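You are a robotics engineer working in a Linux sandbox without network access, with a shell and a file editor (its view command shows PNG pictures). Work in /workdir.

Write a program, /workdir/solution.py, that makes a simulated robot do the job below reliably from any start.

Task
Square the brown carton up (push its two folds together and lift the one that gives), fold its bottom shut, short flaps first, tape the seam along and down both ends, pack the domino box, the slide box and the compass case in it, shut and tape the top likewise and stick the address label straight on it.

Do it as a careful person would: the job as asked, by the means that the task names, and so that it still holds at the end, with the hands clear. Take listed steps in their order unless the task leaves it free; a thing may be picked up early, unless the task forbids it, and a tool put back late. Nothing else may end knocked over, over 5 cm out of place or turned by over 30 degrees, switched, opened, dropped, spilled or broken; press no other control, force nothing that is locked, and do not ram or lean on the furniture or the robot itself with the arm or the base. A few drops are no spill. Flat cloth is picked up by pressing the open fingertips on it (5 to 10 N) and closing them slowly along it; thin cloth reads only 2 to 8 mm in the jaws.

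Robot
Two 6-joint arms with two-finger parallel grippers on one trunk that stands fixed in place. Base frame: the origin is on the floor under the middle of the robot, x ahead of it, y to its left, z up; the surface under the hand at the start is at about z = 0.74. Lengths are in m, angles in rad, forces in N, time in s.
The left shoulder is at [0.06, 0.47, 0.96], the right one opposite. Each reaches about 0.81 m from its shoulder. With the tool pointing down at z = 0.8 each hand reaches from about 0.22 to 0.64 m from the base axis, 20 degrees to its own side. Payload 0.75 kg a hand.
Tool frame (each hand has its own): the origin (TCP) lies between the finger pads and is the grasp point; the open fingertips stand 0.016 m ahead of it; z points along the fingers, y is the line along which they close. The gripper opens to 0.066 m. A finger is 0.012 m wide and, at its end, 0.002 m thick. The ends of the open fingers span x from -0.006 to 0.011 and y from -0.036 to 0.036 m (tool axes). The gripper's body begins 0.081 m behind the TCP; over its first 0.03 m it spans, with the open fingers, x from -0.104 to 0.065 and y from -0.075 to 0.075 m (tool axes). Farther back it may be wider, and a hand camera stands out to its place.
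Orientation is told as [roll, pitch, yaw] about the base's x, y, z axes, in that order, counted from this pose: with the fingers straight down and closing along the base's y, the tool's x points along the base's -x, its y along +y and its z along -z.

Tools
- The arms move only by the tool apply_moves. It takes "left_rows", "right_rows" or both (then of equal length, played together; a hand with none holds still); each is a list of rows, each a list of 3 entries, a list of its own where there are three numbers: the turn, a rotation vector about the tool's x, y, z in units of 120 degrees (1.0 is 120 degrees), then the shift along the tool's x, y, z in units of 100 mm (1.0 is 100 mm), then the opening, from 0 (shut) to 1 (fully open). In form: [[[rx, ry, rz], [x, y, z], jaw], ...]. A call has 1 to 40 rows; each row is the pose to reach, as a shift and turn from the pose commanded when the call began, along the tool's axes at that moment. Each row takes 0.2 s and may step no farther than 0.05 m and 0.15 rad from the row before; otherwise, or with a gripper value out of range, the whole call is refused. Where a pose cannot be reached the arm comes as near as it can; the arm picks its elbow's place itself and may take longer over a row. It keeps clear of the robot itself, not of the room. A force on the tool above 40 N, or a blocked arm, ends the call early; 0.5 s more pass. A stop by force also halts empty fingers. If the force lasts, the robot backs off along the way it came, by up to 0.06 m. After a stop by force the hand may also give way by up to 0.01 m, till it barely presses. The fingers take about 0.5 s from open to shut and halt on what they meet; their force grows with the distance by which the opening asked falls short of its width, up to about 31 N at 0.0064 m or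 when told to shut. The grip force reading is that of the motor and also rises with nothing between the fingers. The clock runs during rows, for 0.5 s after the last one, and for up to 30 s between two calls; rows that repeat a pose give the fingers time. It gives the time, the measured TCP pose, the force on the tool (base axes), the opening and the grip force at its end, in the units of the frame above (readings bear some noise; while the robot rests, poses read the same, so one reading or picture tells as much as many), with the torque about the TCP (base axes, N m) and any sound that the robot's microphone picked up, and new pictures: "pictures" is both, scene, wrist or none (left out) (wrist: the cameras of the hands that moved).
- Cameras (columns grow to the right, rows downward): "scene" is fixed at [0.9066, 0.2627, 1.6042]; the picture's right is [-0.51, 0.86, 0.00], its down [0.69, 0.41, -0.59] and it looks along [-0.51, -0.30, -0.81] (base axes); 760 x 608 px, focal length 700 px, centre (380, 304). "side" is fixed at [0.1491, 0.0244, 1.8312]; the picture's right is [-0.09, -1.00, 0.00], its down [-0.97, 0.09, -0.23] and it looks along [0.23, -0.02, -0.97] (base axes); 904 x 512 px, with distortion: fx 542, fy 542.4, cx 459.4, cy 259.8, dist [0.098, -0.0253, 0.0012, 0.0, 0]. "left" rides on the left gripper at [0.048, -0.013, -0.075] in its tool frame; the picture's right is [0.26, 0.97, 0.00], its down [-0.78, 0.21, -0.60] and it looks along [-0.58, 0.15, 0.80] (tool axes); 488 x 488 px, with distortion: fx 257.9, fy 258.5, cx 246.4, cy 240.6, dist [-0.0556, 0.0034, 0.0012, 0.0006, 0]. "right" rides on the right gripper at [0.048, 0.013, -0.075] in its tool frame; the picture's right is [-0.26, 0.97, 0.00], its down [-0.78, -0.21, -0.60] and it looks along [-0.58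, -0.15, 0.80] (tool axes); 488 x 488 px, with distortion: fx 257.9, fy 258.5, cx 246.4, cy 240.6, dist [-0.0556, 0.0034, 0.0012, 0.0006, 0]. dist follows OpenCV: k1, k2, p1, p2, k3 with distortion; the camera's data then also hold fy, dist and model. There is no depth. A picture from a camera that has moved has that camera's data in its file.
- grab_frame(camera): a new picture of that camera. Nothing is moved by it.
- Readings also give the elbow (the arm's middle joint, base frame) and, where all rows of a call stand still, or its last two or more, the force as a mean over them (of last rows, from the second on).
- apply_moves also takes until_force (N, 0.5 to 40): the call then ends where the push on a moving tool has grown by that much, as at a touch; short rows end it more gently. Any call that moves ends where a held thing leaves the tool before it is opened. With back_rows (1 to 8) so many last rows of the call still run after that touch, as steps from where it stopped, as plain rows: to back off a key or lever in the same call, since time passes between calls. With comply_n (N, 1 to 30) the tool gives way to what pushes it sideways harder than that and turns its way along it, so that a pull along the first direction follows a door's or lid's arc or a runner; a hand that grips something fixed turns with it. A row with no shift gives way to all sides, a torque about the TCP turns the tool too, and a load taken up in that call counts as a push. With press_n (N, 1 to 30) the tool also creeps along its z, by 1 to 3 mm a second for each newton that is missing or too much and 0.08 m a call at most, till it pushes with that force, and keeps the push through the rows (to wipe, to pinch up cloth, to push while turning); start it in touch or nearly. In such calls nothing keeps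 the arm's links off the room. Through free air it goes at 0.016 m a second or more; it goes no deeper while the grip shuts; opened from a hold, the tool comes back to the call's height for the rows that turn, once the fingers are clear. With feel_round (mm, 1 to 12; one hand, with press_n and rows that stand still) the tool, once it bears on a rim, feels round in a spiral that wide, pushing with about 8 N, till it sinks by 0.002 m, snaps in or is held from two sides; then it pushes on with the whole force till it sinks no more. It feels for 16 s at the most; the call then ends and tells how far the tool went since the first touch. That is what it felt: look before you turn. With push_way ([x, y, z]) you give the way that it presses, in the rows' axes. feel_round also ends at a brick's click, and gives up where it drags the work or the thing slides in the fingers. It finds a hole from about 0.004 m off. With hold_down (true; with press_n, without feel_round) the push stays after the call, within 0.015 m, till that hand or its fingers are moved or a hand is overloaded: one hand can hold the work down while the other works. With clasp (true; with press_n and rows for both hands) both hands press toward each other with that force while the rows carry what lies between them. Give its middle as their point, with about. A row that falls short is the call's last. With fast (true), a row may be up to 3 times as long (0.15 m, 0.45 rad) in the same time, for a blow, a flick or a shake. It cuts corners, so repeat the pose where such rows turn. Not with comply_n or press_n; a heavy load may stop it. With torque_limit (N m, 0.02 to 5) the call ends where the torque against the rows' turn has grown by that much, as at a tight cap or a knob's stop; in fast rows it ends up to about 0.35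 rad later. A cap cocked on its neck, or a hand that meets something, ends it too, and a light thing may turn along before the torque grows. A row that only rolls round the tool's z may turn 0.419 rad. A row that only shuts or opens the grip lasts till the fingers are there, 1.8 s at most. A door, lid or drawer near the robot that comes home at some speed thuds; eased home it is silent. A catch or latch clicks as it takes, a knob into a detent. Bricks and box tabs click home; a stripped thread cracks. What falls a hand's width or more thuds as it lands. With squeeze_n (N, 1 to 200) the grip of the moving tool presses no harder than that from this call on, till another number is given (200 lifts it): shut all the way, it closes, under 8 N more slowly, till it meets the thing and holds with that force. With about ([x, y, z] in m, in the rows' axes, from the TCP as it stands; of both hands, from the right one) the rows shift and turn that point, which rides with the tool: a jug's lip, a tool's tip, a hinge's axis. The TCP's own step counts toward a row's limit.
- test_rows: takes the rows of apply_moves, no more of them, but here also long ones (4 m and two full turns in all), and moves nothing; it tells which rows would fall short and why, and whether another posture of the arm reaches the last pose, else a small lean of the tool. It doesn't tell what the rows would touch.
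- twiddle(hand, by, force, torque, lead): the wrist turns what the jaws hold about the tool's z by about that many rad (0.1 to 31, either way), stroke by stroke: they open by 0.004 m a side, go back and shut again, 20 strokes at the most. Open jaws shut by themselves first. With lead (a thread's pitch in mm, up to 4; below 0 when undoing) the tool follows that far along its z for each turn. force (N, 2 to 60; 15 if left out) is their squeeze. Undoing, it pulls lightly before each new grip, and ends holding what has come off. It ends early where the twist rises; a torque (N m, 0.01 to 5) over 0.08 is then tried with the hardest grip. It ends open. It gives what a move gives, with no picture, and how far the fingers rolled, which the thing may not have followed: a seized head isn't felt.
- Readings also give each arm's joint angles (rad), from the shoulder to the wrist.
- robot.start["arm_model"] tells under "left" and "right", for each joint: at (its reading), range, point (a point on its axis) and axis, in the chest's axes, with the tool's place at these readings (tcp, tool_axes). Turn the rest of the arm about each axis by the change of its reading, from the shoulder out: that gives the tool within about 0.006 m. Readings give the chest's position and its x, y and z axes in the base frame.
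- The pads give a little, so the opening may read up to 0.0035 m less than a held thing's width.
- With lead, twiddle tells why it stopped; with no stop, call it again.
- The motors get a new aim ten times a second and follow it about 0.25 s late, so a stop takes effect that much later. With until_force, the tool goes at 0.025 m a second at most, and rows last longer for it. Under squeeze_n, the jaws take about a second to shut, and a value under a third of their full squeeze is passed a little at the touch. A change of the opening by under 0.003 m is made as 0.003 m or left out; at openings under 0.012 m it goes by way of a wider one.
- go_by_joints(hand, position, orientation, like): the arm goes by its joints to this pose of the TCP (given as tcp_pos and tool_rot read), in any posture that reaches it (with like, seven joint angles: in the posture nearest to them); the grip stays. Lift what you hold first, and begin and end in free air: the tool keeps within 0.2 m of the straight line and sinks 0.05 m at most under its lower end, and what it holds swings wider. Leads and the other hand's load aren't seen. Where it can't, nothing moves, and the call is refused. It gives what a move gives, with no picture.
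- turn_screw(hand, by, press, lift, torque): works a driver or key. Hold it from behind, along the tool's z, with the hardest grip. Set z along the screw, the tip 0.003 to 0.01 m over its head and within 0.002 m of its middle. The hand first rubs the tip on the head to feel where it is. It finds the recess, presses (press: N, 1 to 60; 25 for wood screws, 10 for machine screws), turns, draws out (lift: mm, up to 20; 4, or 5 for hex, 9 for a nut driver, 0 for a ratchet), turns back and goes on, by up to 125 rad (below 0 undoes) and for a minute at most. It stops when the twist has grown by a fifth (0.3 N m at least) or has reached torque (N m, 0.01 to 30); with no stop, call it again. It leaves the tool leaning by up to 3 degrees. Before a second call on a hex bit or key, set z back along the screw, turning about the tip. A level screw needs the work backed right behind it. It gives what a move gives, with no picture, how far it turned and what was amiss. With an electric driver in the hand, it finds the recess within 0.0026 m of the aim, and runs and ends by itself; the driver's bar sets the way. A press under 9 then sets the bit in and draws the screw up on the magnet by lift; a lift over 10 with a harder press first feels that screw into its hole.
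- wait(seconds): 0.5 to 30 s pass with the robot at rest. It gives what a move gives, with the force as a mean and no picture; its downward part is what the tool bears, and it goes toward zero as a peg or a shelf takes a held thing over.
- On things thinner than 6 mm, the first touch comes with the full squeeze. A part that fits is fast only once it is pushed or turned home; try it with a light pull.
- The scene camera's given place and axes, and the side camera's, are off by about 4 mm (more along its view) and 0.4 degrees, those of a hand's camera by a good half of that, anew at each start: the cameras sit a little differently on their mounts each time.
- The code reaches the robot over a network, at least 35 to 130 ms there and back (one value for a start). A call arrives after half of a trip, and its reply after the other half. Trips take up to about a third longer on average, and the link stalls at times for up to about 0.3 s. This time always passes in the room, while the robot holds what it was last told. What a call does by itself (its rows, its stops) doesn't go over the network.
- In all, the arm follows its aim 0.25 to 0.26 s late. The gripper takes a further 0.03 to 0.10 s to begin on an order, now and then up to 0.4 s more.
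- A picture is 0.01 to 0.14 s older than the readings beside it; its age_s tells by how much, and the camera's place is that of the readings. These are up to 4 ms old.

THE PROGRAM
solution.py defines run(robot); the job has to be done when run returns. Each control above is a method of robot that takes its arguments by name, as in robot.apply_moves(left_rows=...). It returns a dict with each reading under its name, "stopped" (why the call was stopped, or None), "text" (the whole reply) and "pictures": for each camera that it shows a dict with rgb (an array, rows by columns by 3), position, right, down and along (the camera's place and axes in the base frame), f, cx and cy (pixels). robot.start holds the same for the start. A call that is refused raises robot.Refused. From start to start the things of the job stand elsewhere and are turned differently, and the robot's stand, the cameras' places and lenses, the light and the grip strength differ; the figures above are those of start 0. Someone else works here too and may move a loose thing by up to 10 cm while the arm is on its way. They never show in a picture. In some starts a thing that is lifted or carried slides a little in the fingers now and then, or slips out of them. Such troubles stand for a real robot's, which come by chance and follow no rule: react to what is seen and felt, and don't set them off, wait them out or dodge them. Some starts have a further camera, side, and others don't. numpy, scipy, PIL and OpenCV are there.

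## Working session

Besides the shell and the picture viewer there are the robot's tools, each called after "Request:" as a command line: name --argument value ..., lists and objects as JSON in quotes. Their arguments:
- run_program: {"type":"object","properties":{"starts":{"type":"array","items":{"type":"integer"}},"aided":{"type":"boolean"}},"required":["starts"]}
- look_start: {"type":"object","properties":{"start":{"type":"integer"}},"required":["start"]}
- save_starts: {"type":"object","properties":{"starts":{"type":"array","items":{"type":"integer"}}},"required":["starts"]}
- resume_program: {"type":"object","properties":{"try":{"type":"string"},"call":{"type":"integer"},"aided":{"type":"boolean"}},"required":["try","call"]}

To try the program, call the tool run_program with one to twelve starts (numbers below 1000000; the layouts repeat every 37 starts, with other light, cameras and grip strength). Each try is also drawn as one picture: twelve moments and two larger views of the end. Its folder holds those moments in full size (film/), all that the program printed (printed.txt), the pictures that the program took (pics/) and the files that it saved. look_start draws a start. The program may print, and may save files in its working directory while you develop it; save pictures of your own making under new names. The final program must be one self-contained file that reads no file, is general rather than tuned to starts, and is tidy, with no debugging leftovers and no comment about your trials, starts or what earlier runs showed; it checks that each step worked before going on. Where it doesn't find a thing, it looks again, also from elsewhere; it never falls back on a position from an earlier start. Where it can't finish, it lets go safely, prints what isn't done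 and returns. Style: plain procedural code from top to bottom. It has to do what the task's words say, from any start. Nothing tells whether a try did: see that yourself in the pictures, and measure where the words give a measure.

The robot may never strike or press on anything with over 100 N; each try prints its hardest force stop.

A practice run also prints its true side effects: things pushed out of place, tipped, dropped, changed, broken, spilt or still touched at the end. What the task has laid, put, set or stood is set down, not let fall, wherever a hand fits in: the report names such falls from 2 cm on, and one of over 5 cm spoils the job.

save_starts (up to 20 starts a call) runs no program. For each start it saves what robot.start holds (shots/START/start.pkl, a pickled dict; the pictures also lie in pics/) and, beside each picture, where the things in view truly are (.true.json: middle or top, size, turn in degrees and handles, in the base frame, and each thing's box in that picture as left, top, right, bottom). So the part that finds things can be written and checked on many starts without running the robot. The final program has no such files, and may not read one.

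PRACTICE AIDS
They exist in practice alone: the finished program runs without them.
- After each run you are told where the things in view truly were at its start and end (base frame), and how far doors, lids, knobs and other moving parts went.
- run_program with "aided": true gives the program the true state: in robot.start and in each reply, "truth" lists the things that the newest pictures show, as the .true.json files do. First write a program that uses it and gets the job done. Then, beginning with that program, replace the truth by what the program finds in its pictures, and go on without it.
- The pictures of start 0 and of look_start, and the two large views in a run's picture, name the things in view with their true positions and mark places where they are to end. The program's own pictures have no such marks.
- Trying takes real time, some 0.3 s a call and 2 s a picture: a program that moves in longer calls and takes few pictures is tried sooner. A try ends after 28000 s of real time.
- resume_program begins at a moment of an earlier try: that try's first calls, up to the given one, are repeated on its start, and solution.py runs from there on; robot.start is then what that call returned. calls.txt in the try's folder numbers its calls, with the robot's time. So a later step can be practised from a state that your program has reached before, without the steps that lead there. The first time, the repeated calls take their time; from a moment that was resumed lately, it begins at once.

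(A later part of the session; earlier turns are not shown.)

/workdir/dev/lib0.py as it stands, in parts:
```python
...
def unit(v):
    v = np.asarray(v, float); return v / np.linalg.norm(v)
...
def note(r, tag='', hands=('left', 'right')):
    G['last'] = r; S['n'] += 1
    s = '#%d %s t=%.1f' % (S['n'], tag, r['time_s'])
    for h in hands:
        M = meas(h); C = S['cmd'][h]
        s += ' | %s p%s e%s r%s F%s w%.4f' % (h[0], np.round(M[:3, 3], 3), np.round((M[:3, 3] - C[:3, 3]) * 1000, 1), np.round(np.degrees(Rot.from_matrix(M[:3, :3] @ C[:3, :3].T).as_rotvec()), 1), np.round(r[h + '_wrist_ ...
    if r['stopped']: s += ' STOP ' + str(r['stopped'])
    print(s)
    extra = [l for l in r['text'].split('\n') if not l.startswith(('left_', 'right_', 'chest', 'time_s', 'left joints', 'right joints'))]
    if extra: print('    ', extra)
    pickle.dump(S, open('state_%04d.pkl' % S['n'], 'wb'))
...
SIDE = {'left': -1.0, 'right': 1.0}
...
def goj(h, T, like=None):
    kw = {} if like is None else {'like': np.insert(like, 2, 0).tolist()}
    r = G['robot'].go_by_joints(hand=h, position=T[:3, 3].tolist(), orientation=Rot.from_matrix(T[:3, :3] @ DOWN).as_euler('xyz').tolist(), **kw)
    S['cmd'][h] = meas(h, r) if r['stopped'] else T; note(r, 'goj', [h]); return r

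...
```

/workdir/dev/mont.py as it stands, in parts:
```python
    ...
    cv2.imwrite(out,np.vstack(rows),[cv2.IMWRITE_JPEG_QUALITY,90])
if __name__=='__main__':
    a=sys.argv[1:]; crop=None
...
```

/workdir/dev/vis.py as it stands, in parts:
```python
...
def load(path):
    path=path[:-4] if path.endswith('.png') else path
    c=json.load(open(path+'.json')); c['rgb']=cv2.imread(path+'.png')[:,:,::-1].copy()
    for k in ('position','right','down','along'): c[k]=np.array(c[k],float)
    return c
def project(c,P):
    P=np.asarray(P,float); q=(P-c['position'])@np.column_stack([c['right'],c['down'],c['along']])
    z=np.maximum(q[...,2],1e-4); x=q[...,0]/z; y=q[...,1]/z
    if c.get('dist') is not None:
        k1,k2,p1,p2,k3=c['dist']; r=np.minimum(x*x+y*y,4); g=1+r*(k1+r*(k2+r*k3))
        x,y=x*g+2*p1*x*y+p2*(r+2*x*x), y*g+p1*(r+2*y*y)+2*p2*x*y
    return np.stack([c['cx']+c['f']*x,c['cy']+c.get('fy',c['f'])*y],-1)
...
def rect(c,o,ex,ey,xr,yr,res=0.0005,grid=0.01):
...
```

Request:
run_program --starts '[9,27]' --aided true

```text
start 9: the program ran to its end; ended at 151 s after 92 calls; force stops 0; side effects: none; picture: runs/008_start9/film.png
truly, at the start (base frame, m): brown carton middle [0.45, 0.067, 0.742], turned -90.0 degrees; domino box middle [0.402, 0.382, 0.758], turned 126.0 degrees; brown carton inside top [0.408, 0.067, 0.818], turned -90.0 degrees; slide box middle [0.284, 0.271, 0.758], turned -89.0 degrees; compass case middle [0.492, -0.448, 0.755], turned -164.0 degrees; address label middle [0.526, 0.308, 0.815], turned -90.0 degrees; brown carton back bottom flap middle [0.364, -0.082, 0.751], turned to 0.0 degrees (shut 90.0, open 0.0); label feeder middle [0.561, 0.307, 0.777], turned -90.0 degrees; brown carton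 back wall middle [0.45, -0.082, 0.751], turned to 178.0 degrees (shut 90.0, open 0.0); brown carton front bottom flap middle [0.364, 0.067, 0.742], turned to 0.0 degrees (shut 90.0, open 0.0); brown carton back top flap middle [0.536, -0.082, 0.751], turned to 0.0 degrees (shut 90.0, open 0.0); brown carton left bottom flap middle [0.368, 0.103, 0.748], turned to 0.0 degrees (shut 90.0, open 0.0); blue tape gun middle [0.454, -0.304, 0.769], turned 10.0 degrees; brown carton left wall middle [0.45, 0.103, 0.748], turned to 2.0 degrees (shut 90.0, open 0.0); brown carton front top flap middle [0.536, 0.067, 0.742], turned to 0.0 degrees (shut 90.0, open 0.0); brown carton left top flap middle [0.532, 0.103, 0.748], turned to 0.0 degrees (shut 90.0, open 0.0)
truly, at the end (base frame, m): brown carton middle [0.45, 0.067, 0.742], turned -90.0 degrees; domino box middle [0.402, 0.382, 0.758], turned 126.0 degrees; brown carton inside top [0.408, 0.067, 0.818], turned -90.0 degrees; slide box middle [0.284, 0.271, 0.758], turned -89.0 degrees; compass case middle [0.492, -0.448, 0.755], turned -164.0 degrees; address label middle [0.526, 0.308, 0.815], turned -90.0 degrees; blue tape gun middle [0.454, -0.304, 0.769], turned 10.0 degrees; label feeder middle [0.561, 0.307, 0.777], turned -90.0 degrees; brown carton right bottom flap middle [0.368, -0.118, 0.744], turned to -0.0 degrees (shut 90.0, open 0.0); brown carton left bottom flap middle [0.368, 0.103, 0.748], turned to 0.0 degrees (shut 90.0, open 0.0); brown carton right wall middle [0.45, -0.118, 0.744], turned to 2.0 degrees (shut 90.0, open 0.0); brown carton left wall middle [0.45, 0.103, 0.748], turned to 2.0 degrees (shut 90.0, open 0.0); brown carton back bottom flap middle [0.364, -0.082, 0.751], turned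 to 0.0 degrees (shut 90.0, open 0.0); brown carton back wall middle [0.45, -0.082, 0.751], turned to 178.0 degrees (shut 90.0, open 0.0); brown carton front bottom flap middle [0.364, 0.067, 0.742], turned to 0.0 degrees (shut 90.0, open 0.0); brown carton left top flap middle [0.532, 0.103, 0.748], turned to 0.0 degrees (shut 90.0, open 0.0)
truly, parts that move: brown carton back bottom flap turns from 90 (shut) to 0 (open) degrees: 0 at the start, 0 to 0 on the way, 0 at the end; brown carton back wall turns from 90 (shut) to 0 (open) degrees: 178 at the start, 178 to 178 on the way, 178 at the end; brown carton front bottom flap turns from 90 (shut) to 0 (open) degrees: 0 at the start, 0 to 0 on the way, 0 at the end; brown carton back top flap turns from 90 (shut) to 0 (open) degrees: 0 at the start, 0 to 0 on the way, 0 at the end; brown carton left bottom flap turns from 90 (shut) to 0 (open) degrees: 0 at the start, 0 to 0 on the way, 0 at the end; brown carton left wall turns from 90 (shut) to 0 (open) degrees: 2 at the start, 2 to 2 on the way, 2 at the end; brown carton front top flap turns from 90 (shut) to 0 (open) degrees: 0 at the start, 0 to 0 on the way, 0 at the end; brown carton left top flap turns from 90 (shut) to 0 (open) degrees: 0 at the start, 0 to 0 on the way, 0 at the end
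012  0.984] e[-2.3 -2.1 -8.8] r[-0.7  0.9  0.2] F[-2.8 -4.5 -0.8] w0.0659
#70 goj t=113.7 | r p[ 0.333 -0.132  1.024] e[  0.9   2.8 -13.5] r[-1.3  1.  -0.4] F[ 1.6  5.3 -0.5] w0.0659
#71  t=114.4 | r p[ 0.333 -0.132  1.024] e[  0.9   2.6 -13.4] r[-1.3  1.  -0.4] F[2.7 4.2 0.1] w0.0659
#72 goj t=115.7 | r p[ 0.345 -0.053  0.945] e[-2.4 -3.1 -7.9] r[-0.7  1.  -0.1] F[-0.6 -5.6 -1.2] w0.0659
#73  t=116.5 | r p[ 0.345 -0.052  0.945] e[-2.1 -2.7 -7.6] r[-0.7  0.9 -0. ] F[-1.7 -5.2 -0.6] w0.0659
#74 goj t=118.6 | r p[ 0.334 -0.097  0.925] e[ -1.7  -1.  -13.1] r[-1.6  0.9  0.1] F[ 2.1  3.3 -0.5] w0.0659
#75  t=119.3 | r p[ 0.334 -0.097  0.925] e[ -1.8  -1.1 -13.1] r[-1.6  0.9  0.1] F[ 2.3  3.1 -1. ] w0.0659
#76 goj t=121.7 | r p[ 0.334 -0.08   1.035] e[ 0.  -1.8 -7.4] r[-0.9  0.7 -0.3] F[-4.6 -3.7 -1.7] w0.0659
#77  t=122.4 | r p[ 0.334 -0.079  1.035] e[-0.1 -1.6 -7. ] r[-1.   0.7 -0.2] F[-3.2 -5.4 -1.5] w0.0659
#78 goj t=124.2 | r p[ 0.386 -0.207  1.039] e[  0.9   0.8 -10. ] r[-1.   1.5  0.2] F[3.1 2.3 0.7] w0.0659
#79  t=124.9 | r p[ 0.386 -0.207  1.038] e[  0.5   0.7 -11. ] r[-0.9  1.5  0.3] F[3.6 1.5 0.1] w0.0659
#80 goj t=126.8 | r p[ 0.485 -0.087  0.884] e[-3.5 -3.2 -8.5] r[-0.8  1.  -0.1] F[-5.5 -4.4 -0.4] w0.0659
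#81  t=127.6 | r p[ 0.485 -0.087  0.884] e[-3.1 -3.  -8.5] r[-0.8  0.9 -0.1] F[-4.6 -4.8 -0.3] w0.0659
#82 goj t=131.8 | r p[ 0.494 -0.042  0.964] e[ -1.5   0.3 -24.9] r[-1.8  1.6  0.4] F[ 2.   1.9 -1.9] w0.0659
#83  t=132.6 | r p[ 0.494 -0.042  0.964] e[ -1.5   0.3 -24.7] r[-1.8  1.6  0.4] F[ 2.2  2.1 -1.4] w0.0659
#84 goj t=136.3 | r p[ 0.398 -0.113  1.026] e[  1.2   1.8 -15.9] r[-1.2  1.2 -0.4] F[1.5 3.3 0.1] w0.0659
#85  t=137.1 | r p[ 0.398 -0.113  1.026] e[  1.2   1.6 -15.8] r[-1.3  1.1 -0.4] F[ 1.2  3.1 -0.3] w0.0659
#86 goj t=140.1 | r p[ 0.408 -0.004  0.984] e[-2.6 -1.9 -9.9] r[-1.1  0.8  0.1] F[-3.6 -4.  -1. ] w0.0659
#87  t=140.8 | r p[ 0.408 -0.004  0.984] e[-2.5 -1.8 -9.9] r[-1.1  0.8  0.1] F[-2.9 -3.2 -1.2] w0.0659
#88 goj t=144.2 | r p[ 0.398 -0.083  0.952] e[ -0.1  -1.3 -16.3] r[-1.2  1.3 -0.3] F[ 3.5  3.9 -0.3] w0.0659
#89  t=144.9 | r p[ 0.398 -0.084  0.952] e[  0.1  -1.4 -16.1] r[-1.2  1.2 -0.2] F[ 2.2  3.5 -0.5] w0.0659
#90 goj t=147.2 | r p[ 0.399 -0.181  0.935] e[-2.5 -1.6 -5.9] r[-0.6  0.3  0.4] F[-2.4 -0.1  0.3] w0.0659
#91  t=148.0 | r p[ 0.399 -0.181  0.935] e[-2.5 -1.4 -5.7] r[-0.6  0.4  0.4] F[-3.1 -1.   1. ] w0.0659
#92 goj t=150.8 | r p[ 0.352 -0.419  0.994] e[ 1.5  1.4 -5.6] r[-0.   0.9  0.5] F[3.1 0.9 0.2] w0.0659

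start 27: the program ran to its end; ended at 147 s after 92 calls; force stops 0; side effects: none; picture: runs/008_start27/film.png
truly, at the start (base frame, m): brown carton middle [0.45, 0.117, 0.742], turned -90.0 degrees; domino box middle [0.364, 0.445, 0.758], turned -20.0 degrees; brown carton inside top [0.408, 0.117, 0.818], turned -90.0 degrees; slide box middle [0.325, 0.289, 0.758], turned 147.0 degrees; compass case middle [0.375, -0.421, 0.755], turned 157.0 degrees; address label middle [0.526, 0.358, 0.815], turned -90.0 degrees; brown carton back bottom flap middle [0.364, -0.032, 0.751], turned to 0.0 degrees (shut 90.0, open 0.0); brown carton back wall middle [0.45, -0.032, 0.751], turned to 178.0 degrees (shut 90.0, open 0.0); brown carton front bottom flap middle [0.364, 0.117, 0.742], turned to 0.0 degrees (shut 90.0, open 0.0); brown carton left bottom flap middle [0.368, 0.153, 0.748], turned to 0.0 degrees (shut 90.0, open 0.0); brown carton back top flap middle [0.536, -0.032, 0.751], turned to 0.0 degrees (shut 90.0, open 0.0); brown carton left wall middle [0.45, 0.153, 0.748], turned to 2.0 degrees (shut 90.0, open 0.0); label feeder middle [0.561, 0.357, 0.777], turned -90.0 degrees; brown carton front top flap middle [0.536, 0.117, 0.742], turned to 0.0 degrees (shut 90.0, open 0.0); brown carton left top flap middle [0.532, 0.153, 0.748], turned to 0.0 degrees (shut 90.0, open 0.0); blue tape gun middle [0.454, -0.254, 0.769], turned 10.0 degrees
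truly, at the end (base frame, m): brown carton middle [0.45, 0.117, 0.742], turned -90.0 degrees; domino box middle [0.364, 0.445, 0.758], turned -20.0 degrees; brown carton inside top [0.408, 0.117, 0.818], turned -90.0 degrees; slide box middle [0.325, 0.289, 0.758], turned 147.0 degrees; compass case middle [0.375, -0.421, 0.755], turned 157.0 degrees; address label middle [0.526, 0.358, 0.815], turned -90.0 degrees; blue tape gun middle [0.454, -0.254, 0.769], turned 10.0 degrees; label feeder middle [0.561, 0.357, 0.777], turned -90.0 degrees; brown carton left bottom flap middle [0.368, 0.153, 0.748], turned to 0.0 degrees (shut 90.0, open 0.0); brown carton left wall middle [0.45, 0.153, 0.748], turned to 2.0 degrees (shut 90.0, open 0.0); brown carton front bottom flap middle [0.364, 0.117, 0.742], turned to 0.0 degrees (shut 90.0, open 0.0); brown carton left top flap middle [0.532, 0.153, 0.748], turned to 0.0 degrees (shut 90.0, open 0.0); brown carton right bottom flap middle [0.368, -0.068, 0.744], turned to -0.0 degrees (shut 90.0, open 0.0); brown carton front top flap middle [0.536, 0.117, 0.742], turned to 0.0 degrees (shut 90.0, open 0.0); brown carton right wall middle [0.45, -0.068, 0.744], turned to 2.0 degrees (shut 90.0, open 0.0)
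truly, parts that move: brown carton back bottom flap turns from 90 (shut) to 0 (open) degrees: 0 at the start, 0 to 0 on the way, 0 at the end; brown carton back wall turns from 90 (shut) to 0 (open) degrees: 178 at the start, 178 to 178 on the way, 178 at the end; brown carton front bottom flap turns from 90 (shut) to 0 (open) degrees: 0 at the start, 0 to 0 on the way, 0 at the end; brown carton left bottom flap turns from 90 (shut) to 0 (open) degrees: 0 at the start, 0 to 0 on the way, 0 at the end; brown carton back top flap turns from 90 (shut) to 0 (open) degrees: 0 at the start, 0 to 0 on the way, 0 at the end; brown carton left wall turns from 90 (shut) to 0 (open) degrees: 2 at the start, 2 to 2 on the way, 2 at the end; brown carton front top flap turns from 90 (shut) to 0 (open) degrees: 0 at the start, 0 to 0 on the way, 0 at the end; brown carton left top flap turns from 90 (shut) to 0 (open) degrees: 0 at the start, 0 to 0 on the way, 0 at the end
.877] e[-2.8 -2.7 -9.5] r[-0.7  0.6  0.2] F[-4.5 -5.8 -0.4] w0.0659
#70 goj t=112.5 | r p[ 0.428 -0.11   0.881] e[ -3.2  -2.  -18.3] r[-1.5  1.5  0.4] F[ 5.4  2.8 -1.3] w0.0659
#71  t=113.2 | r p[ 0.428 -0.11   0.881] e[ -3.3  -2.  -18.3] r[-1.5  1.6  0.4] F[ 4.6  1.9 -1.9] w0.0659
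#72 goj t=116.5 | r p[ 0.392 -0.124  0.956] e[  0.4  -2.  -15.4] r[-1.2  1.5 -0. ] F[4.7 2.9 0.5] w0.0659
#73  t=117.2 | r p[ 0.392 -0.124  0.956] e[  0.3  -2.1 -15.4] r[-1.2  1.5 -0. ] F[ 4.8  4.  -0.2] w0.0659
#74 goj t=118.9 | r p[ 0.495 -0.147  0.892] e[-3.3 -1.2 -8. ] r[-0.2  0.9 -0.2] F[-6.2 -2.8  0.8] w0.0659
#75  t=119.7 | r p[ 0.496 -0.146  0.892] e[-2.4 -0.7 -7.5] r[-0.2  0.9 -0.2] F[-5.3 -3.4 -0.8] w0.0659
#76 goj t=122.4 | r p[ 0.375 -0.011  0.972] e[  0.2  -1.2 -20.8] r[-2.   1.6  0.2] F[4.7 5.3 1.4] w0.0659
#77  t=123.2 | r p[ 0.375 -0.011  0.972] e[  0.2  -1.3 -20.6] r[-2.   1.4  0.1] F[3.4 3.9 0.3] w0.0659
#78 goj t=124.7 | r p[ 0.404 -0.058  0.975] e[ -1.1   0.1 -18.8] r[-1.7  1.4 -0.2] F[ 3.8  4.4 -0.3] w0.0659
#79  t=125.5 | r p[ 0.404 -0.058  0.975] e[ -1.   -0.2 -18.7] r[-1.8  1.4 -0.2] F[ 3.5  4.1 -0.2] w0.0659
#80 goj t=127.1 | r p[ 0.346 -0.052  0.944] e[-1.6 -2.7 -8.6] r[-0.8  0.7 -0.1] F[-2.1 -4.2 -0.4] w0.0659
#81  t=127.9 | r p[ 0.346 -0.052  0.945] e[-1.1 -2.8 -7.8] r[-0.9  0.6 -0.2] F[-1.4 -5.  -0.7] w0.0659
#82 goj t=130.0 | r p[ 0.333 -0.097  0.925] e[ -2.1  -1.1 -12.9] r[-1.6  0.9  0.5] F[ 2.1  3.6 -0.2] w0.0659
#83  t=130.8 | r p[ 0.333 -0.097  0.925] e[ -2.1  -1.3 -13. ] r[-1.2  1.   0.3] F[ 1.8  3.2 -1. ] w0.0659
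#84 goj t=133.1 | r p[ 0.334 -0.079  1.035] e[ 0.6 -1.6 -7.1] r[-0.6  0.5 -0.4] F[-2.9 -4.5 -2.3] w0.0659
#85  t=133.9 | r p[ 0.334 -0.079  1.035] e[ 0.6 -1.6 -7. ] r[-0.7  0.6 -0.4] F[-2.9 -4.3 -2.5] w0.0659
#86 goj t=135.7 | r p[ 0.385 -0.207  1.039] e[  0.3   0.6 -10.1] r[-0.9  1.3  0.3] F[3.2 2.1 0.7] w0.0659
#87  t=136.5 | r p[ 0.385 -0.207  1.039] e[  0.1   0.6 -10.3] r[-0.7  1.3  0.2] F[3.7 1.5 0.9] w0.0659
#88 goj t=138.4 | r p[ 0.485 -0.087  0.884] e[-3.3 -2.7 -8.5] r[-0.8  1.  -0.2] F[-4.  -4.  -0.1] w0.0659
#89  t=139.2 | r p[ 0.486 -0.087  0.884] e[-2.9 -2.7 -8.3] r[-0.8  0.9 -0.3] F[-4.2 -3.9 -0.8] w0.0659
#90 goj t=143.5 | r p[ 0.493 -0.042  0.963] e[ -1.6   0.1 -25.8] r[-2.   2.   0.4] F[ 3.5  2.8 -0.4] w0.0659
#91  t=144.3 | r p[ 0.493 -0.042  0.964] e[ -1.6   0.1 -25.6] r[-2.   2.   0.4] F[ 3.3  2.6 -0.5] w0.0659
#92 goj t=146.8 | r p[ 0.351 -0.418  0.994] e[ 1.2  1.5 -6. ] r[-0.2  1.   0. ] F[ 2.8  0.1 -0.1] w0.0659
```

```bash
cd /workdir/dev; ls ../runs; python3 - <<'E'
from vis import *
import glob
d=sorted(glob.glob('../runs/*start9'))[-1]
L=pickle.load(open(d+'/calib.pkl','rb'))
ims=[]
for k in (0,3,6,23,25,30):
    c=L[k][1]
    ims.append(rect(c,[0.45,0.177,0.751],[0,-1,0],[1,0,0],(-0.03,0.40),(-0.145,0.145),0.0007))
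cv2.imwrite('../tmp/a.png',np.vstack([np.hstack(ims[:3]),np.hstack(ims[3:])]))
E
```

```text
004_start0
005_start0
006_start9
007_start9
008_start27
008_start9
```

View /workdir/tmp/a.png

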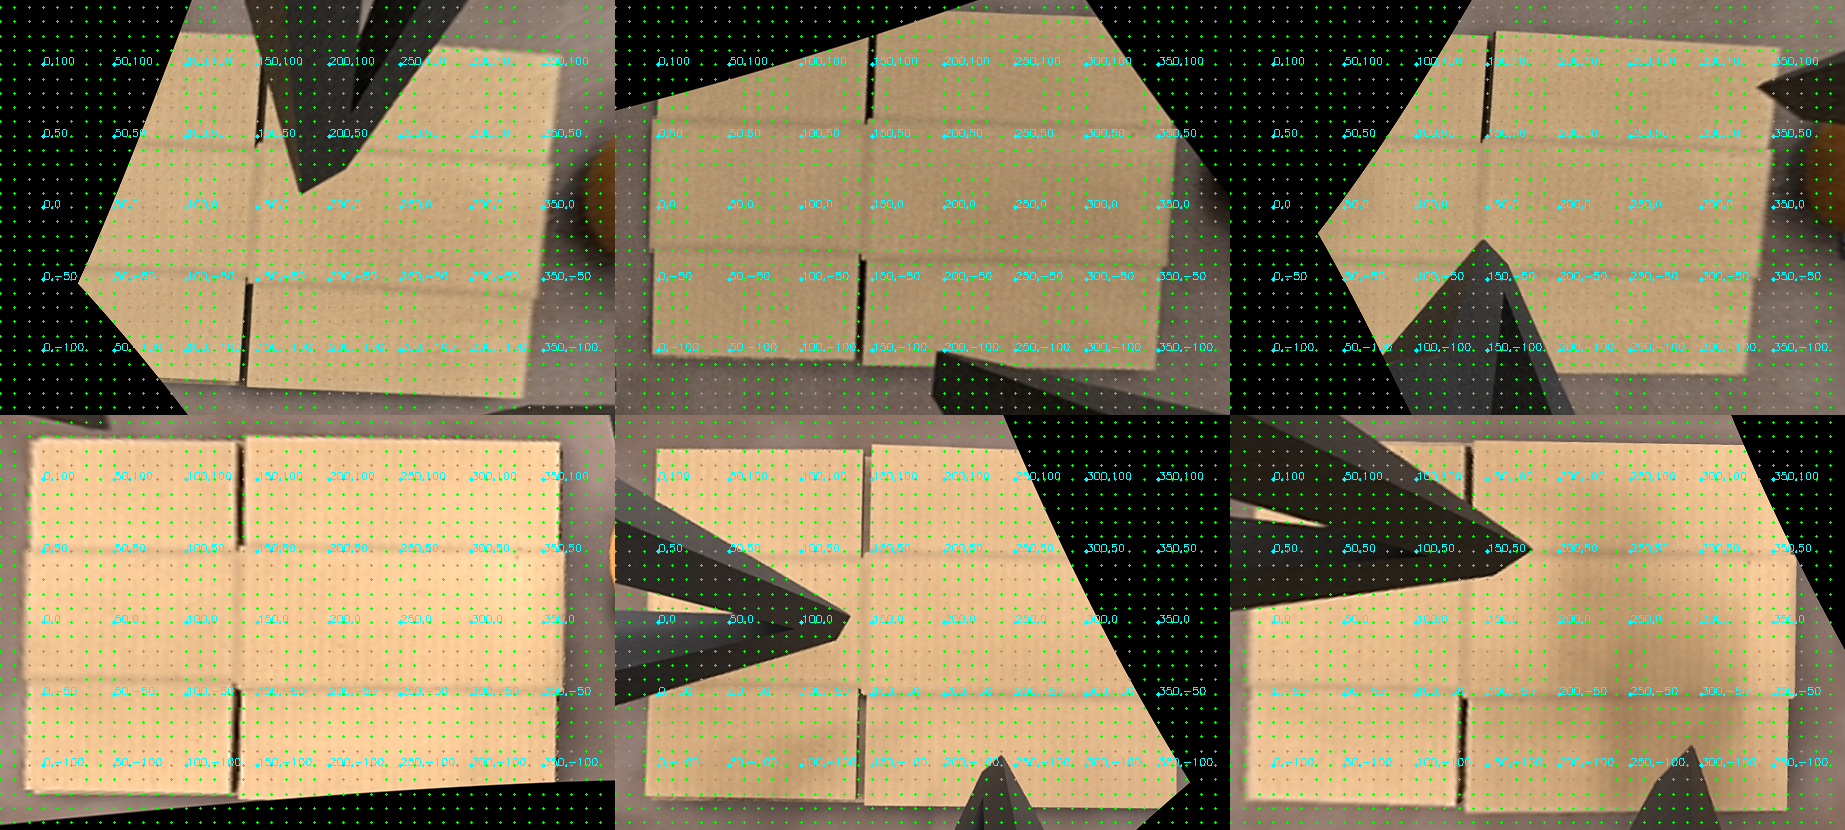

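```bash
cd /workdir/dev; sed -i 's/^    print(s)$/    log(s)/; s/if extra: print(/if extra: log(/; s/: print(.     T./: log("     T"/; s/: print(.     A./: log("     A"/' lib0.py
cat >> lib0.py <<'E'
def log(*a):
    with open('log.txt', 'a') as f: print(*a, file=f)
E
cat > calib.py <<'E'
from vis import *
exec(open('lib0.py').read())
from scipy.optimize import least_squares
from scipy.ndimage import map_coordinates
def segs(g):
    # top layer edges: (a,b,outward)
    e,sl,sr,R,vs,vl=g
    zl=lambda u:0.7465+u*0.0349
    out=[]
    for s in (1,-1):
        out+=[([sr+.005,s*vl,.753],[R-e-.005,s*vl,.753],[0,s,0],s),
              ([e+.005,s*vl,.7435],[sl-.005,s*vl,.7435],[0,s,0],0),
              ([R-e,s*.055,.753],[R-e,s*.118,.753],[1,0,0],1),
              ([e,s*.055,.7465],[e,s*.115,.7465],[-1,0,0],1),
              ([sl,s*.055,.7515],[sl,s*.115,.7515],[1,0,0],2),
              ([sr,s*.055,.753],[sr,s*.115,.753],[-1,0,0],2)]
    out+=[([0,-.04,.7465],[0,.04,.7465],[-1,0,0],1),([R,-.04,.753],[R,.04,.753],[1,0,0],1)]
    return out
g0=[0.003,0.146,0.152,0.369,0.1195,0.1235]
def samples(g,o):
    P=[];N=[];T=[];K=[]
    for a,b,n,k in segs(g):
        m=14 if np.linalg.norm(np.subtract(a,b))>0.1 else 8
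        for t in np.linspace(0,1,m): P.append(np.array(a)*(1-t)+np.array(b)*t);N.append(n);T.append(unit(np.subtract(b,a)));K.append(k)
    M=np.array([[0,1,0],[-1,0,0],[0,0,1.]])
    return np.array(P)@M.T+o,np.array(N)@M.T,np.array(T)@M.T,np.array(K)
def moved(c,x,ctr):
    R=Rot.from_rotvec(x[3:]).as_matrix(); d=dict(c)
    d['position']=ctr+x[:3]+R@(c['position']-ctr)
    for k in ('right','down','along'): d[k]=R@c[k]
    return d
def fitcam(c,ctr,o,g=g0):
    P,N,T,K=samples(g,o); im=cv2.GaussianBlur(c['rgb'].astype(np.float32),(0,0),0.7)
    gray=im[...,0]*.5+im[...,1]*.5
    card=np.percentile(gray[(im[...,0]-im[...,2])>0.25*im[...,0]],60)
    x=np.zeros(6)
    for w in (40,25,14,8,5,3,3):
        cc=moved(c,x,ctr); uv=project(cc,P); t=project(cc,P+1e-3*T)-uv; n=np.stack([t[:,1],-t[:,0]],1); n/=np.linalg.norm(n,axis=1)[:,None]
        n*=np.sign(np.sum(n*(project(cc,P+1e-3*N)-uv),1))[:,None]
        s=np.arange(-w-3,w+3.01,0.25); q=uv[:,None]+s[None,:,None]*n[:,None]
        pr=map_coordinates(gray,[q[...,1],q[...,0]],order=1,cval=np.nan)
        gr=pr[:,8:-16]-pr[:,16:-8]; ins=pr[:,:-24]; outs=pr[:,24:]
        ok=(ins>0.72*card)&((outs>0.3*card)|(K==2)[:,None])&((outs<0.85*ins)|(K==2)[:,None])
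        gr=np.where(ok&np.isfinite(gr),gr,0); i=gr.argmax(1); good=(gr.max(1)>0.1*card)&(i>0)&(i<gr.shape[1]-1)
        if w>10: good&=K!=2
        tgt=uv+s[12:-12][i][:,None]*n
        f=lambda x:np.r_[np.sum((project(moved(c,x,ctr),P[good])-tgt[good])*n[good],1),x[:3]/0.02,x[3:]/0.1]
        r=least_squares(f,x,loss='cauchy',f_scale=max(0.7,w/6)); x=r.x
    cov=np.linalg.inv(r.jac.T@r.jac)
    return x,np.sqrt(np.diag(cov)),good.sum(),np.median(abs(r.fun[:-6])),(good,tgt,n)
if __name__=='__main__':
  res={}
  for s,o in ((9,[0.45,0.177,0]),(27,[0.45,0.227,0])):
    L=pickle.load(open(f'../runs/008_start{s}/calib.pkl','rb')); res[s]=[]
    for k,(h,c,q,M,T,F,Q) in enumerate(L):
        x,sd,n,med,obs=fitcam(c,M[:3,3],np.array(o))
        res[s].append((x,sd,n,med,obs))
        if s==9: print(h[0],np.round(x[:3]*1000,0),np.round(np.degrees(x[3:]),1),'sd %.1f %.1f'%(sd[:3].max()*1000,np.degrees(sd[3:].max())),n,'%.2f'%med,np.round(q,1))
  pickle.dump(res,open('calres.pkl','wb'))
E
python3 calib.py
```

```text
l [0. 0. 1.] [-2.7  1.6  3.4] sd 1.7 0.3 78 0.27 [ 0.7  0.4  1.7  0.6  0.8 -0.8]
l [ 3.  1. 10.] [-3.4  1.1  1.1] sd 2.4 0.3 128 0.24 [ 0.2  0.4  1.3  0.7  1.6 -0.8]
l [-2.  7. -6.] [-1.1  2.5  3. ] sd 1.0 0.3 103 0.49 [ 1.   0.4  1.6 -0.6  1.1 -0.9]
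l [-6.  3. -2.] [-2.1  2.4  1.7] sd 2.7 0.5 94 0.30 [ 0.8  0.3  1.4 -0.1  1.3 -2.3]
l [2. 4. 0.] [-1.   3.   1.9] sd 1.9 0.4 70 0.22 [ 1.1  0.5  1.3  0.   1.  -0.4]
l [  2. -10.   7.] [1.3 2.4 2.4] sd 10.6 1.8 84 0.25 [0.9 0.1 1.9 0.  0.4 2.7]
l [-1. -4.  9.] [-0.6  1.7  3.1] sd 3.1 0.4 48 0.24 [ 0.7  0.6  1.4  0.4  0.8 -1.9]
l [-6.  8. -5.] [-0.8  2.5  2. ] sd 1.2 0.3 106 0.26 [ 1.2  0.4  1.4 -0.4  1.1  1.5]
l [-0.  5. -2.] [-1.7  3.2  1.7] sd 2.6 0.6 90 0.26 [ 0.9  0.6  1.2 -0.2  1.2 -2.2]
l [-4. -1. -0.] [-2.2  2.1  3. ] sd 0.9 0.2 91 0.34 [ 0.8  0.5  1.5  0.1  1.1 -0.8]
l [-2. -3.  6.] [-3.3  0.5  3.3] sd 1.9 0.3 110 0.50 [ 0.4 -0.1  2.2  0.9  1.  -1.3]
l [-4. -3. -0.] [-2.5  1.4  3.6] sd 1.6 0.3 111 0.50 [ 0.6  0.1  2.1  0.4  0.8 -1.4]
l [ 1.  6. -3.] [-1.6  3.1  1.1] sd 3.2 0.5 74 0.25 [ 1.   0.9  0.6 -0.3  1.4  1.8]
l [ 1. 11. -7.] [-0.7  2.5  3.2] sd 0.6 0.2 97 0.26 [ 1.2  0.6  1.5 -0.8  1.1 -0.8]
l [3. 0. 5.] [-3.4  1.7  1.8] sd 3.4 0.5 80 0.46 [ 0.4  0.6  1.3  0.5  1.5 -2.4]
l [5. 4. 8.] [-3.7  1.3  1.3] sd 2.1 0.3 123 0.24 [0.3 0.3 1.4 0.8 1.3 2. ]
l [-7.  7. -2.] [-1.3  2.8  1.1] sd 2.3 0.4 81 0.25 [ 1.2  0.8  0.9 -0.3  1.5  1.7]
l [ 0.  8. -8.] [-0.8  2.9  2.5] sd 2.2 0.4 110 0.25 [ 1.2  0.   1.9 -0.8  1.  -1.1]
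l [-3.  4. -5.] [-1.6  2.8  1.4] sd 2.4 0.5 106 0.25 [ 0.9  0.6  1.  -0.4  1.5 -1.5]
l [ 4. 12.  3.] [-2.5  4.6  2.6] sd 2.4 0.6 80 0.29 [ 1.1  0.3  1.5 -0.2  0.9  2.4]
l [-0.  6. -4.] [-1.1  3.3  1.3] sd 2.0 0.4 87 0.26 [ 1.2  0.6  1.  -0.3  1.4 -0.7]
l [ 5.  6. -1.] [-2.6  2.7  2.2] sd 1.3 0.3 77 0.24 [ 0.9  0.5  1.5  0.4  0.8 -0.2]
r [ 0.  0. -3.] [-1.4 -0.8  0.9] sd 1.8 0.3 116 0.24 [ 0.8  0.2  1.5 -0.2  1.3 -1.5]
r [-4.  3.  0.] [-1.4 -0.6  0.5] sd 2.9 0.3 120 0.25 [ 0.2  0.3  1.4  0.6  1.5 -0. ]
r [ 2. -0. -4.] [-1.5 -0.6  1.3] sd 1.9 0.5 73 0.40 [ 1.1  0.6  1.2 -0.3  1.3 -2.1]
r [ 2. -1. -4.] [-1.7 -0.9  1. ] sd 0.5 0.2 90 0.27 [ 1.1  0.8  1.1 -0.4  1.3 -1.2]
r [ 1. -1. -7.] [-1.2 -0.8  0.7] sd 0.9 0.3 82 0.23 [0.9 0.9 0.7 0.2 1.3 1.6]
r [ 0.  1. -4.] [-1.3 -0.2  1.1] sd 1.1 0.3 77 0.26 [0.5 0.6 1.5 0.9 1.1 1.5]
r [ 0.  1. -4.] [-1.5 -0.5  1. ] sd 1.4 0.3 99 0.25 [ 0.6  0.3  1.6  0.5  1.1 -1.8]
r [ 1. -0. -4.] [-1.1 -0.7  1.1] sd 2.0 0.6 70 0.25 [0.9 0.2 1.9 0.1 0.6 2.3]
r [-1.  1. -4.] [-1.3 -0.6  0.8] sd 0.8 0.2 99 0.26 [ 0.5  0.9  0.8  0.3  1.6 -1.8]
r [ 3. -0. -0.] [-1.5  0.3  1.3] sd 3.0 0.7 87 0.45 [ 0.7  0.2  1.9  0.3  0.8 -0.3]
r [ 0.  2. -6.] [-1.5 -0.8  0.8] sd 1.1 0.3 101 0.25 [1.  0.5 1.2 0.  1.2 0.8]
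r [ 3.  2. -2.] [-1.8 -0.6  1. ] sd 2.1 0.4 94 0.24 [ 1.2  0.2  1.5 -0.6  1.5 -1.1]
r [-4.  1. -3.] [-1.6 -1.6  0.9] sd 1.1 0.2 103 0.33 [ 1.2  0.6  1.2 -0.7  1.5 -1.2]
r [ 1.  1. -3.] [-1.5 -0.6  1.5] sd 0.8 0.2 106 0.42 [0.9 0.1 2.1 0.2 0.3 0.6]
r [ 1.  1. -4.] [-1.4 -0.5  0.8] sd 1.4 0.3 133 0.24 [ 1.   0.4  1.  -0.   1.7 -0.3]
r [-6.  4.  0.] [-2.  -0.9  0.6] sd 3.3 0.4 110 0.25 [ 0.4 -0.1  1.9  0.7  1.  -0.8]
r [-2.  0. -3.] [-1.6 -1.2  0.7] sd 0.8 0.2 96 0.26 [ 0.7  0.7  1.1 -0.   1.2 -2.3]
r [ 0.  1. -6.] [-1.3 -0.8  0.8] sd 1.3 0.3 108 0.24 [0.7 0.6 1.1 0.5 1.  2.4]
r [ 5. -3. -2.] [-0.9 -0.2  1.1] sd 2.8 0.5 114 0.26 [ 1.1  0.3  1.5 -0.7  1.2 -1.6]
r [ 1.  1. -6.] [-1.4 -0.7  0.7] sd 1.3 0.3 104 0.13 [0.9 0.6 0.9 0.1 1.3 1.4]
r [ 0.  1. -4.] [-1.5 -1.1  0.9] sd 1.1 0.3 112 0.24 [ 1.   0.3  1.8 -0.6  0.6 -2.1]
r [-1.  0. -3.] [-1.3 -0.6  1. ] sd 1.6 0.2 94 0.25 [ 0.4  0.3  1.8  0.8  1.1 -2.6]
```

```bash
cd /workdir/dev; cat > calib2.py <<'E'
from calib import *
import sys
res=pickle.load(open('calres.pkl','rb'))
def chain(h,q):
    s=SIDE[h]; ax=[[0,0,s],[0,1,0],[0,1,0],[0,0,s],[0,1,0],[0,0,s]]
    off=[[0.06,-0.47*s,0.96],[0,0,0],[0.0595,0,0.3],[0,0,0.2],[0,0,0.1],[0,0,0.1047]]
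    p=np.zeros(3); R=np.eye(3); P=[];A=[]
    for j in range(6):
        p=p+R@off[j]; a=R@ax[j]; P.append(p);A.append(a); R=R@Rot.from_rotvec(np.array(ax[j])*q[j]).as_matrix()
    return np.array(P),np.array(A),p+R@[0,0,0.095]
def feats(h,q,M,F,Q,kind):
    P,A,t=chain(h,q); J=np.vstack([np.cross(A,t-P).T,A.T]); R=M[:3,:3]
    ms=[(1,0.8,P[1]+0.68*(P[2]-P[1])),(2,0.32,P[2]+0.5*(P[3]-P[2])),(3,0.41,P[3]+0.5*(P[4]-P[3])),(4,0.115,P[4]+.05*R[:,2]),(5,0.6,P[5]+R@[-0.01,0,0.0])]
    tq=np.array([sum(A[j]@np.cross(c-P[j],[0,0,-9.81*m]) for k,m,c in ms if k>=j) for j in range(6)])
    cols=[];sd=[];nm=[]
    def add(v,s,n): cols.append(v);sd.append(s);nm.append(n)
    for j in range(6): add(J[:,j],0.03,'o%d'%j)
    if 'g' in kind:
        for j in range(1,5): add(J[:,j]*tq[j],0.01 if j<3 else 0.03,'g%d'%j)
    if 'b' in kind:
        for j in (3,4): add(J[:,j]*np.tanh(tq[j]/0.03),0.02,'b%d'%j)
    if 's' in kind:
        for j in range(6): add(J[:,j]*q[j],0.01,'s%d'%j)
    if 'B' in kind:
        for j in range(3): add(np.r_[np.eye(3)[j],0,0,0],0.005,'Bp%d'%j)
        for j in range(2): add(np.r_[np.cross(np.eye(3)[j],t-P[0]),np.eye(3)[j]],0.01,'Br%d'%j)
    if 'f' in kind:
        tf=J.T@np.r_[F,Q]
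        for j in range(5): add(J[:,j]*np.tanh(tf[j]/0.3),0.01,'f%d'%j)
    for j in range(3): add(np.r_[R[:,j],0,0,0],0.004,'cp%d'%j)
    for j in range(3): add(np.r_[np.cross(R[:,j],R@[-0.048,0,0.075]),R[:,j]],0.005,'cr%d'%j)
    return np.array(cols).T,np.array(sd),nm
for kind in sys.argv[1:]:
  print('==',kind)
  for s,o in ((9,[0.45,0.177,0]),(27,[0.45,0.227,0])):
    L=pickle.load(open(f'../runs/008_start{s}/calib.pkl','rb'))
    for hh in ('left','right'):
        idx=[k for k in range(len(L)) if L[k][0]==hh]
        FF={k:feats(hh,L[k][2],L[k][3],L[k][5],L[k][6],kind) for k in idx}; sd=FF[idx[0]][1]; nm=FF[idx[0]][2]
        def f(z):
            g=np.array(g0)+z[-6:]*0.003; P=samples(g,np.array(o))[0]; out=[]
            for k in idx:
                good,tgt,n=res[s][k][4]
                out.append(np.sum((project(moved(L[k][1],FF[k][0]@(z[:-6]*sd),L[k][3][:3,3]),P[good])-tgt[good])*n[good],1))
            return np.r_[np.concatenate(out),z]
        r=least_squares(f,np.zeros(len(sd)+6),loss='soft_l1',f_scale=1.0,max_nfev=15)
        z=r.x
        print(s,hh,'med %.2f p90 %.2f'%(np.median(abs(r.fun)),np.percentile(abs(r.fun),90)),' '.join('%s=%.1f'%(n,v*(1000 if 'p' in n else 57.3)) for n,v in zip(nm,z[:-6]*sd)),'geo',np.round((np.array(g0)+z[-6:]*0.003)*1000,1))
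E
time python3 calib2.py o g gb gbB gbf
```

```text
== o
9 left med 0.41 p90 1.27 o0=-1.4 o1=-0.0 o2=-0.1 o3=3.6 o4=0.7 o5=-0.3 cp0=-0.1 cp1=0.1 cp2=-0.8 cr0=-0.0 cr1=-0.0 cr2=-0.0 geo [  3.5 147.8 153.1 370.9 119.5 123.6]
9 right med 0.47 p90 1.44 o0=-0.0 o1=0.3 o2=0.1 o3=-0.8 o4=0.1 o5=-0.8 cp0=-0.9 cp1=-0.2 cp2=0.5 cr0=-0.1 cr1=0.3 cr2=-0.0 geo [  3.2 147.  153.5 370.4 119.5 123.5]
27 left med 0.92 p90 2.89 o0=-1.0 o1=-0.7 o2=-0.2 o3=0.6 o4=3.6 o5=-5.1 cp0=-2.2 cp1=3.2 cp2=3.6 cr0=0.2 cr1=-0.2 cr2=0.1 geo [  2.5 147.9 153.1 374.  119.5 126. ]
27 right med 0.47 p90 1.35 o0=-0.8 o1=-0.0 o2=0.1 o3=1.0 o4=0.8 o5=-4.8 cp0=-0.1 cp1=-1.6 cp2=-4.1 cr0=-0.2 cr1=-0.0 cr2=-0.1 geo [  3.5 147.1 153.5 371.3 119.5 124.1]
== g
9 left med 0.37 p90 1.24 o0=-1.4 o1=0.1 o2=0.2 o3=3.6 o4=0.7 o5=-0.3 g1=-0.0 g2=-0.1 g3=-0.2 g4=0.2 cp0=-0.0 cp1=-0.1 cp2=-1.6 cr0=-0.1 cr1=0.0 cr2=-0.0 geo [  3.5 148.  153.3 371.4 119.5 123.8]
9 right med 0.38 p90 1.24 o0=-0.1 o1=-0.4 o2=1.1 o3=-0.8 o4=-0.1 o5=-0.9 g1=0.1 g2=-0.2 g3=-0.2 g4=0.2 cp0=-0.4 cp1=0.1 cp2=-0.5 cr0=-0.0 cr1=0.3 cr2=-0.0 geo [  3.4 147.8 154.3 372.2 119.5 123.9]
27 left med 0.75 p90 2.36 o0=-0.9 o1=1.5 o2=-1.0 o3=0.6 o4=4.2 o5=-5.0 g1=-0.1 g2=-0.2 g3=-0.6 g4=-0.1 cp0=-1.2 cp1=1.7 cp2=-0.7 cr0=-0.0 cr1=-0.2 cr2=0.1 geo [  3.2 149.5 154.7 376.4 119.5 126.2]
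27 right med 0.46 p90 1.31 o0=-0.8 o1=0.3 o2=-0.1 o3=1.0 o4=0.8 o5=-4.8 g1=-0.0 g2=0.0 g3=-0.4 g4=-0.2 cp0=0.0 cp1=-1.3 cp2=-5.4 cr0=-0.2 cr1=0.0 cr2=-0.1 geo [  3.4 146.9 153.3 371.1 119.5 124. ]
== gb
9 left med 0.37 p90 1.26 o0=-1.4 o1=0.1 o2=0.3 o3=3.6 o4=0.7 o5=-0.3 g1=0.0 g2=-0.1 g3=0.1 g4=0.3 b3=-0.1 b4=-0.0 cp0=-0.0 cp1=0.1 cp2=-1.5 cr0=-0.0 cr1=0.0 cr2=0.0 geo [  3.6 148.  153.3 371.1 119.5 123.7]
9 right med 0.37 p90 1.24 o0=-0.1 o1=-0.4 o2=1.1 o3=-0.8 o4=-0.1 o5=-0.9 g1=0.1 g2=-0.2 g3=-0.2 g4=0.1 b3=-0.0 b4=0.0 cp0=-0.4 cp1=0.1 cp2=-0.5 cr0=-0.0 cr1=0.3 cr2=-0.0 geo [  3.4 147.8 154.3 372.2 119.5 123.9]
27 left med 0.74 p90 2.33 o0=-0.9 o1=1.5 o2=-1.1 o3=0.6 o4=4.2 o5=-5.0 g1=-0.1 g2=-0.1 g3=-0.9 g4=-0.2 b3=0.1 b4=0.0 cp0=-1.4 cp1=1.4 cp2=-0.8 cr0=-0.1 cr1=-0.2 cr2=0.1 geo [  3.2 149.6 154.8 376.6 119.5 126.3]
27 right med 0.46 p90 1.31 o0=-0.8 o1=0.2 o2=-0.0 o3=1.0 o4=0.8 o5=-4.8 g1=-0.0 g2=0.0 g3=-0.5 g4=-0.2 b3=0.0 b4=0.0 cp0=0.0 cp1=-1.3 cp2=-5.3 cr0=-0.2 cr1=0.0 cr2=-0.1 geo [  3.4 146.9 153.3 371.1 119.5 124.1]
== gbB
9 left med 0.35 p90 1.25 o0=-1.4 o1=0.8 o2=0.2 o3=3.6 o4=0.7 o5=-0.3 g1=-0.0 g2=-0.1 g3=0.6 g4=0.4 b3=-0.1 b4=-0.0 Bp0=-2.2 Bp1=-0.2 Bp2=-1.4 Br0=-0.4 Br1=-0.7 cp0=-0.3 cp1=0.3 cp2=-0.9 cr0=-0.0 cr1=0.0 cr2=0.0 geo [  3.6 147.8 153.1 370.4 119.5 123.6]
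9 right med 0.28 p90 0.91 o0=0.4 o1=1.1 o2=-0.2 o3=-0.7 o4=-0.2 o5=-0.5 g1=-0.0 g2=0.1 g3=0.5 g4=0.4 b3=-0.0 b4=0.0 Bp0=1.1 Bp1=-3.1 Bp2=4.3 Br0=0.0 Br1=-0.8 cp0=-0.9 cp1=0.1 cp2=2.6 cr0=-0.1 cr1=0.2 cr2=-0.0 geo [  3.6 147.2 153.7 371.1 119.5 123.7]
27 left med 0.48 p90 1.90 o0=-0.3 o1=0.7 o2=0.5 o3=0.7 o4=3.9 o5=-4.5 g1=0.0 g2=-0.1 g3=1.7 g4=0.3 b3=-0.1 b4=0.1 Bp0=12.9 Bp1=-2.3 Bp2=0.5 Br0=-1.1 Br1=-1.1 cp0=-2.7 cp1=0.7 cp2=1.0 cr0=-0.1 cr1=-0.2 cr2=0.1 geo [  3.6 148.3 153.4 370.9 119.5 124.2]
27 right med 0.30 p90 0.91 o0=-0.2 o1=0.0 o2=0.3 o3=1.1 o4=0.6 o5=-4.5 g1=0.0 g2=-0.0 g3=0.3 g4=0.3 b3=0.0 b4=0.0 Bp0=6.1 Bp1=-3.9 Bp2=4.1 Br0=-0.0 Br1=0.0 cp0=-0.3 cp1=-1.0 cp2=-2.4 cr0=-0.2 cr1=0.0 cr2=-0.0 geo [  3.6 147.3 153.7 371.5 119.5 124. ]
== gbf
9 left med 0.38 p90 1.20 o0=-1.4 o1=0.1 o2=0.3 o3=3.6 o4=0.7 o5=-0.3 g1=0.0 g2=-0.1 g3=0.0 g4=0.3 b3=-0.0 b4=-0.0 f0=0.0 f1=-0.0 f2=-0.0 f3=0.1 f4=0.0 cp0=0.0 cp1=0.2 cp2=-1.2 cr0=-0.0 cr1=-0.0 cr2=0.0 geo [  3.6 148.  153.3 371.2 119.5 123.8]
9 right med 0.37 p90 1.23 o0=-0.1 o1=-0.3 o2=1.0 o3=-0.8 o4=-0.1 o5=-0.9 g1=0.1 g2=-0.2 g3=-0.2 g4=0.2 b3=0.0 b4=-0.0 f0=0.0 f1=-0.0 f2=0.0 f3=-0.1 f4=-0.0 cp0=-0.5 cp1=0.1 cp2=-0.4 cr0=-0.0 cr1=0.3 cr2=-0.0 geo [  3.4 147.7 154.3 371.9 119.5 123.8]
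27 left med 0.66 p90 2.32 o0=-0.8 o1=1.5 o2=-1.1 o3=0.5 o4=4.2 o5=-4.9 g1=-0.1 g2=-0.2 g3=-1.1 g4=-0.5 b3=0.1 b4=0.1 f0=0.0 f1=0.1 f2=-0.0 f3=-0.0 f4=-0.1 cp0=-1.3 cp1=1.7 cp2=-1.9 cr0=0.0 cr1=-0.2 cr2=0.1 geo [  3.4 150.2 155.4 377.7 119.5 126.5]
27 right med 0.44 p90 1.31 o0=-0.7 o1=0.3 o2=0.1 o3=0.9 o4=0.7 o5=-4.8 g1=-0.0 g2=-0.0 g3=-0.5 g4=-0.0 b3=0.0 b4=-0.0 f0=0.0 f1=-0.1 f2=0.0 f3=-0.0 f4=0.0 cp0=-0.2 cp1=-1.3 cp2=-5.3 cr0=-0.2 cr1=0.0 cr2=-0.1 geo [  3.5 147.  153.4 371.  119.5 124.1]
real	0m15.732s
user	0m30.175s
sys	0m0.140s
```

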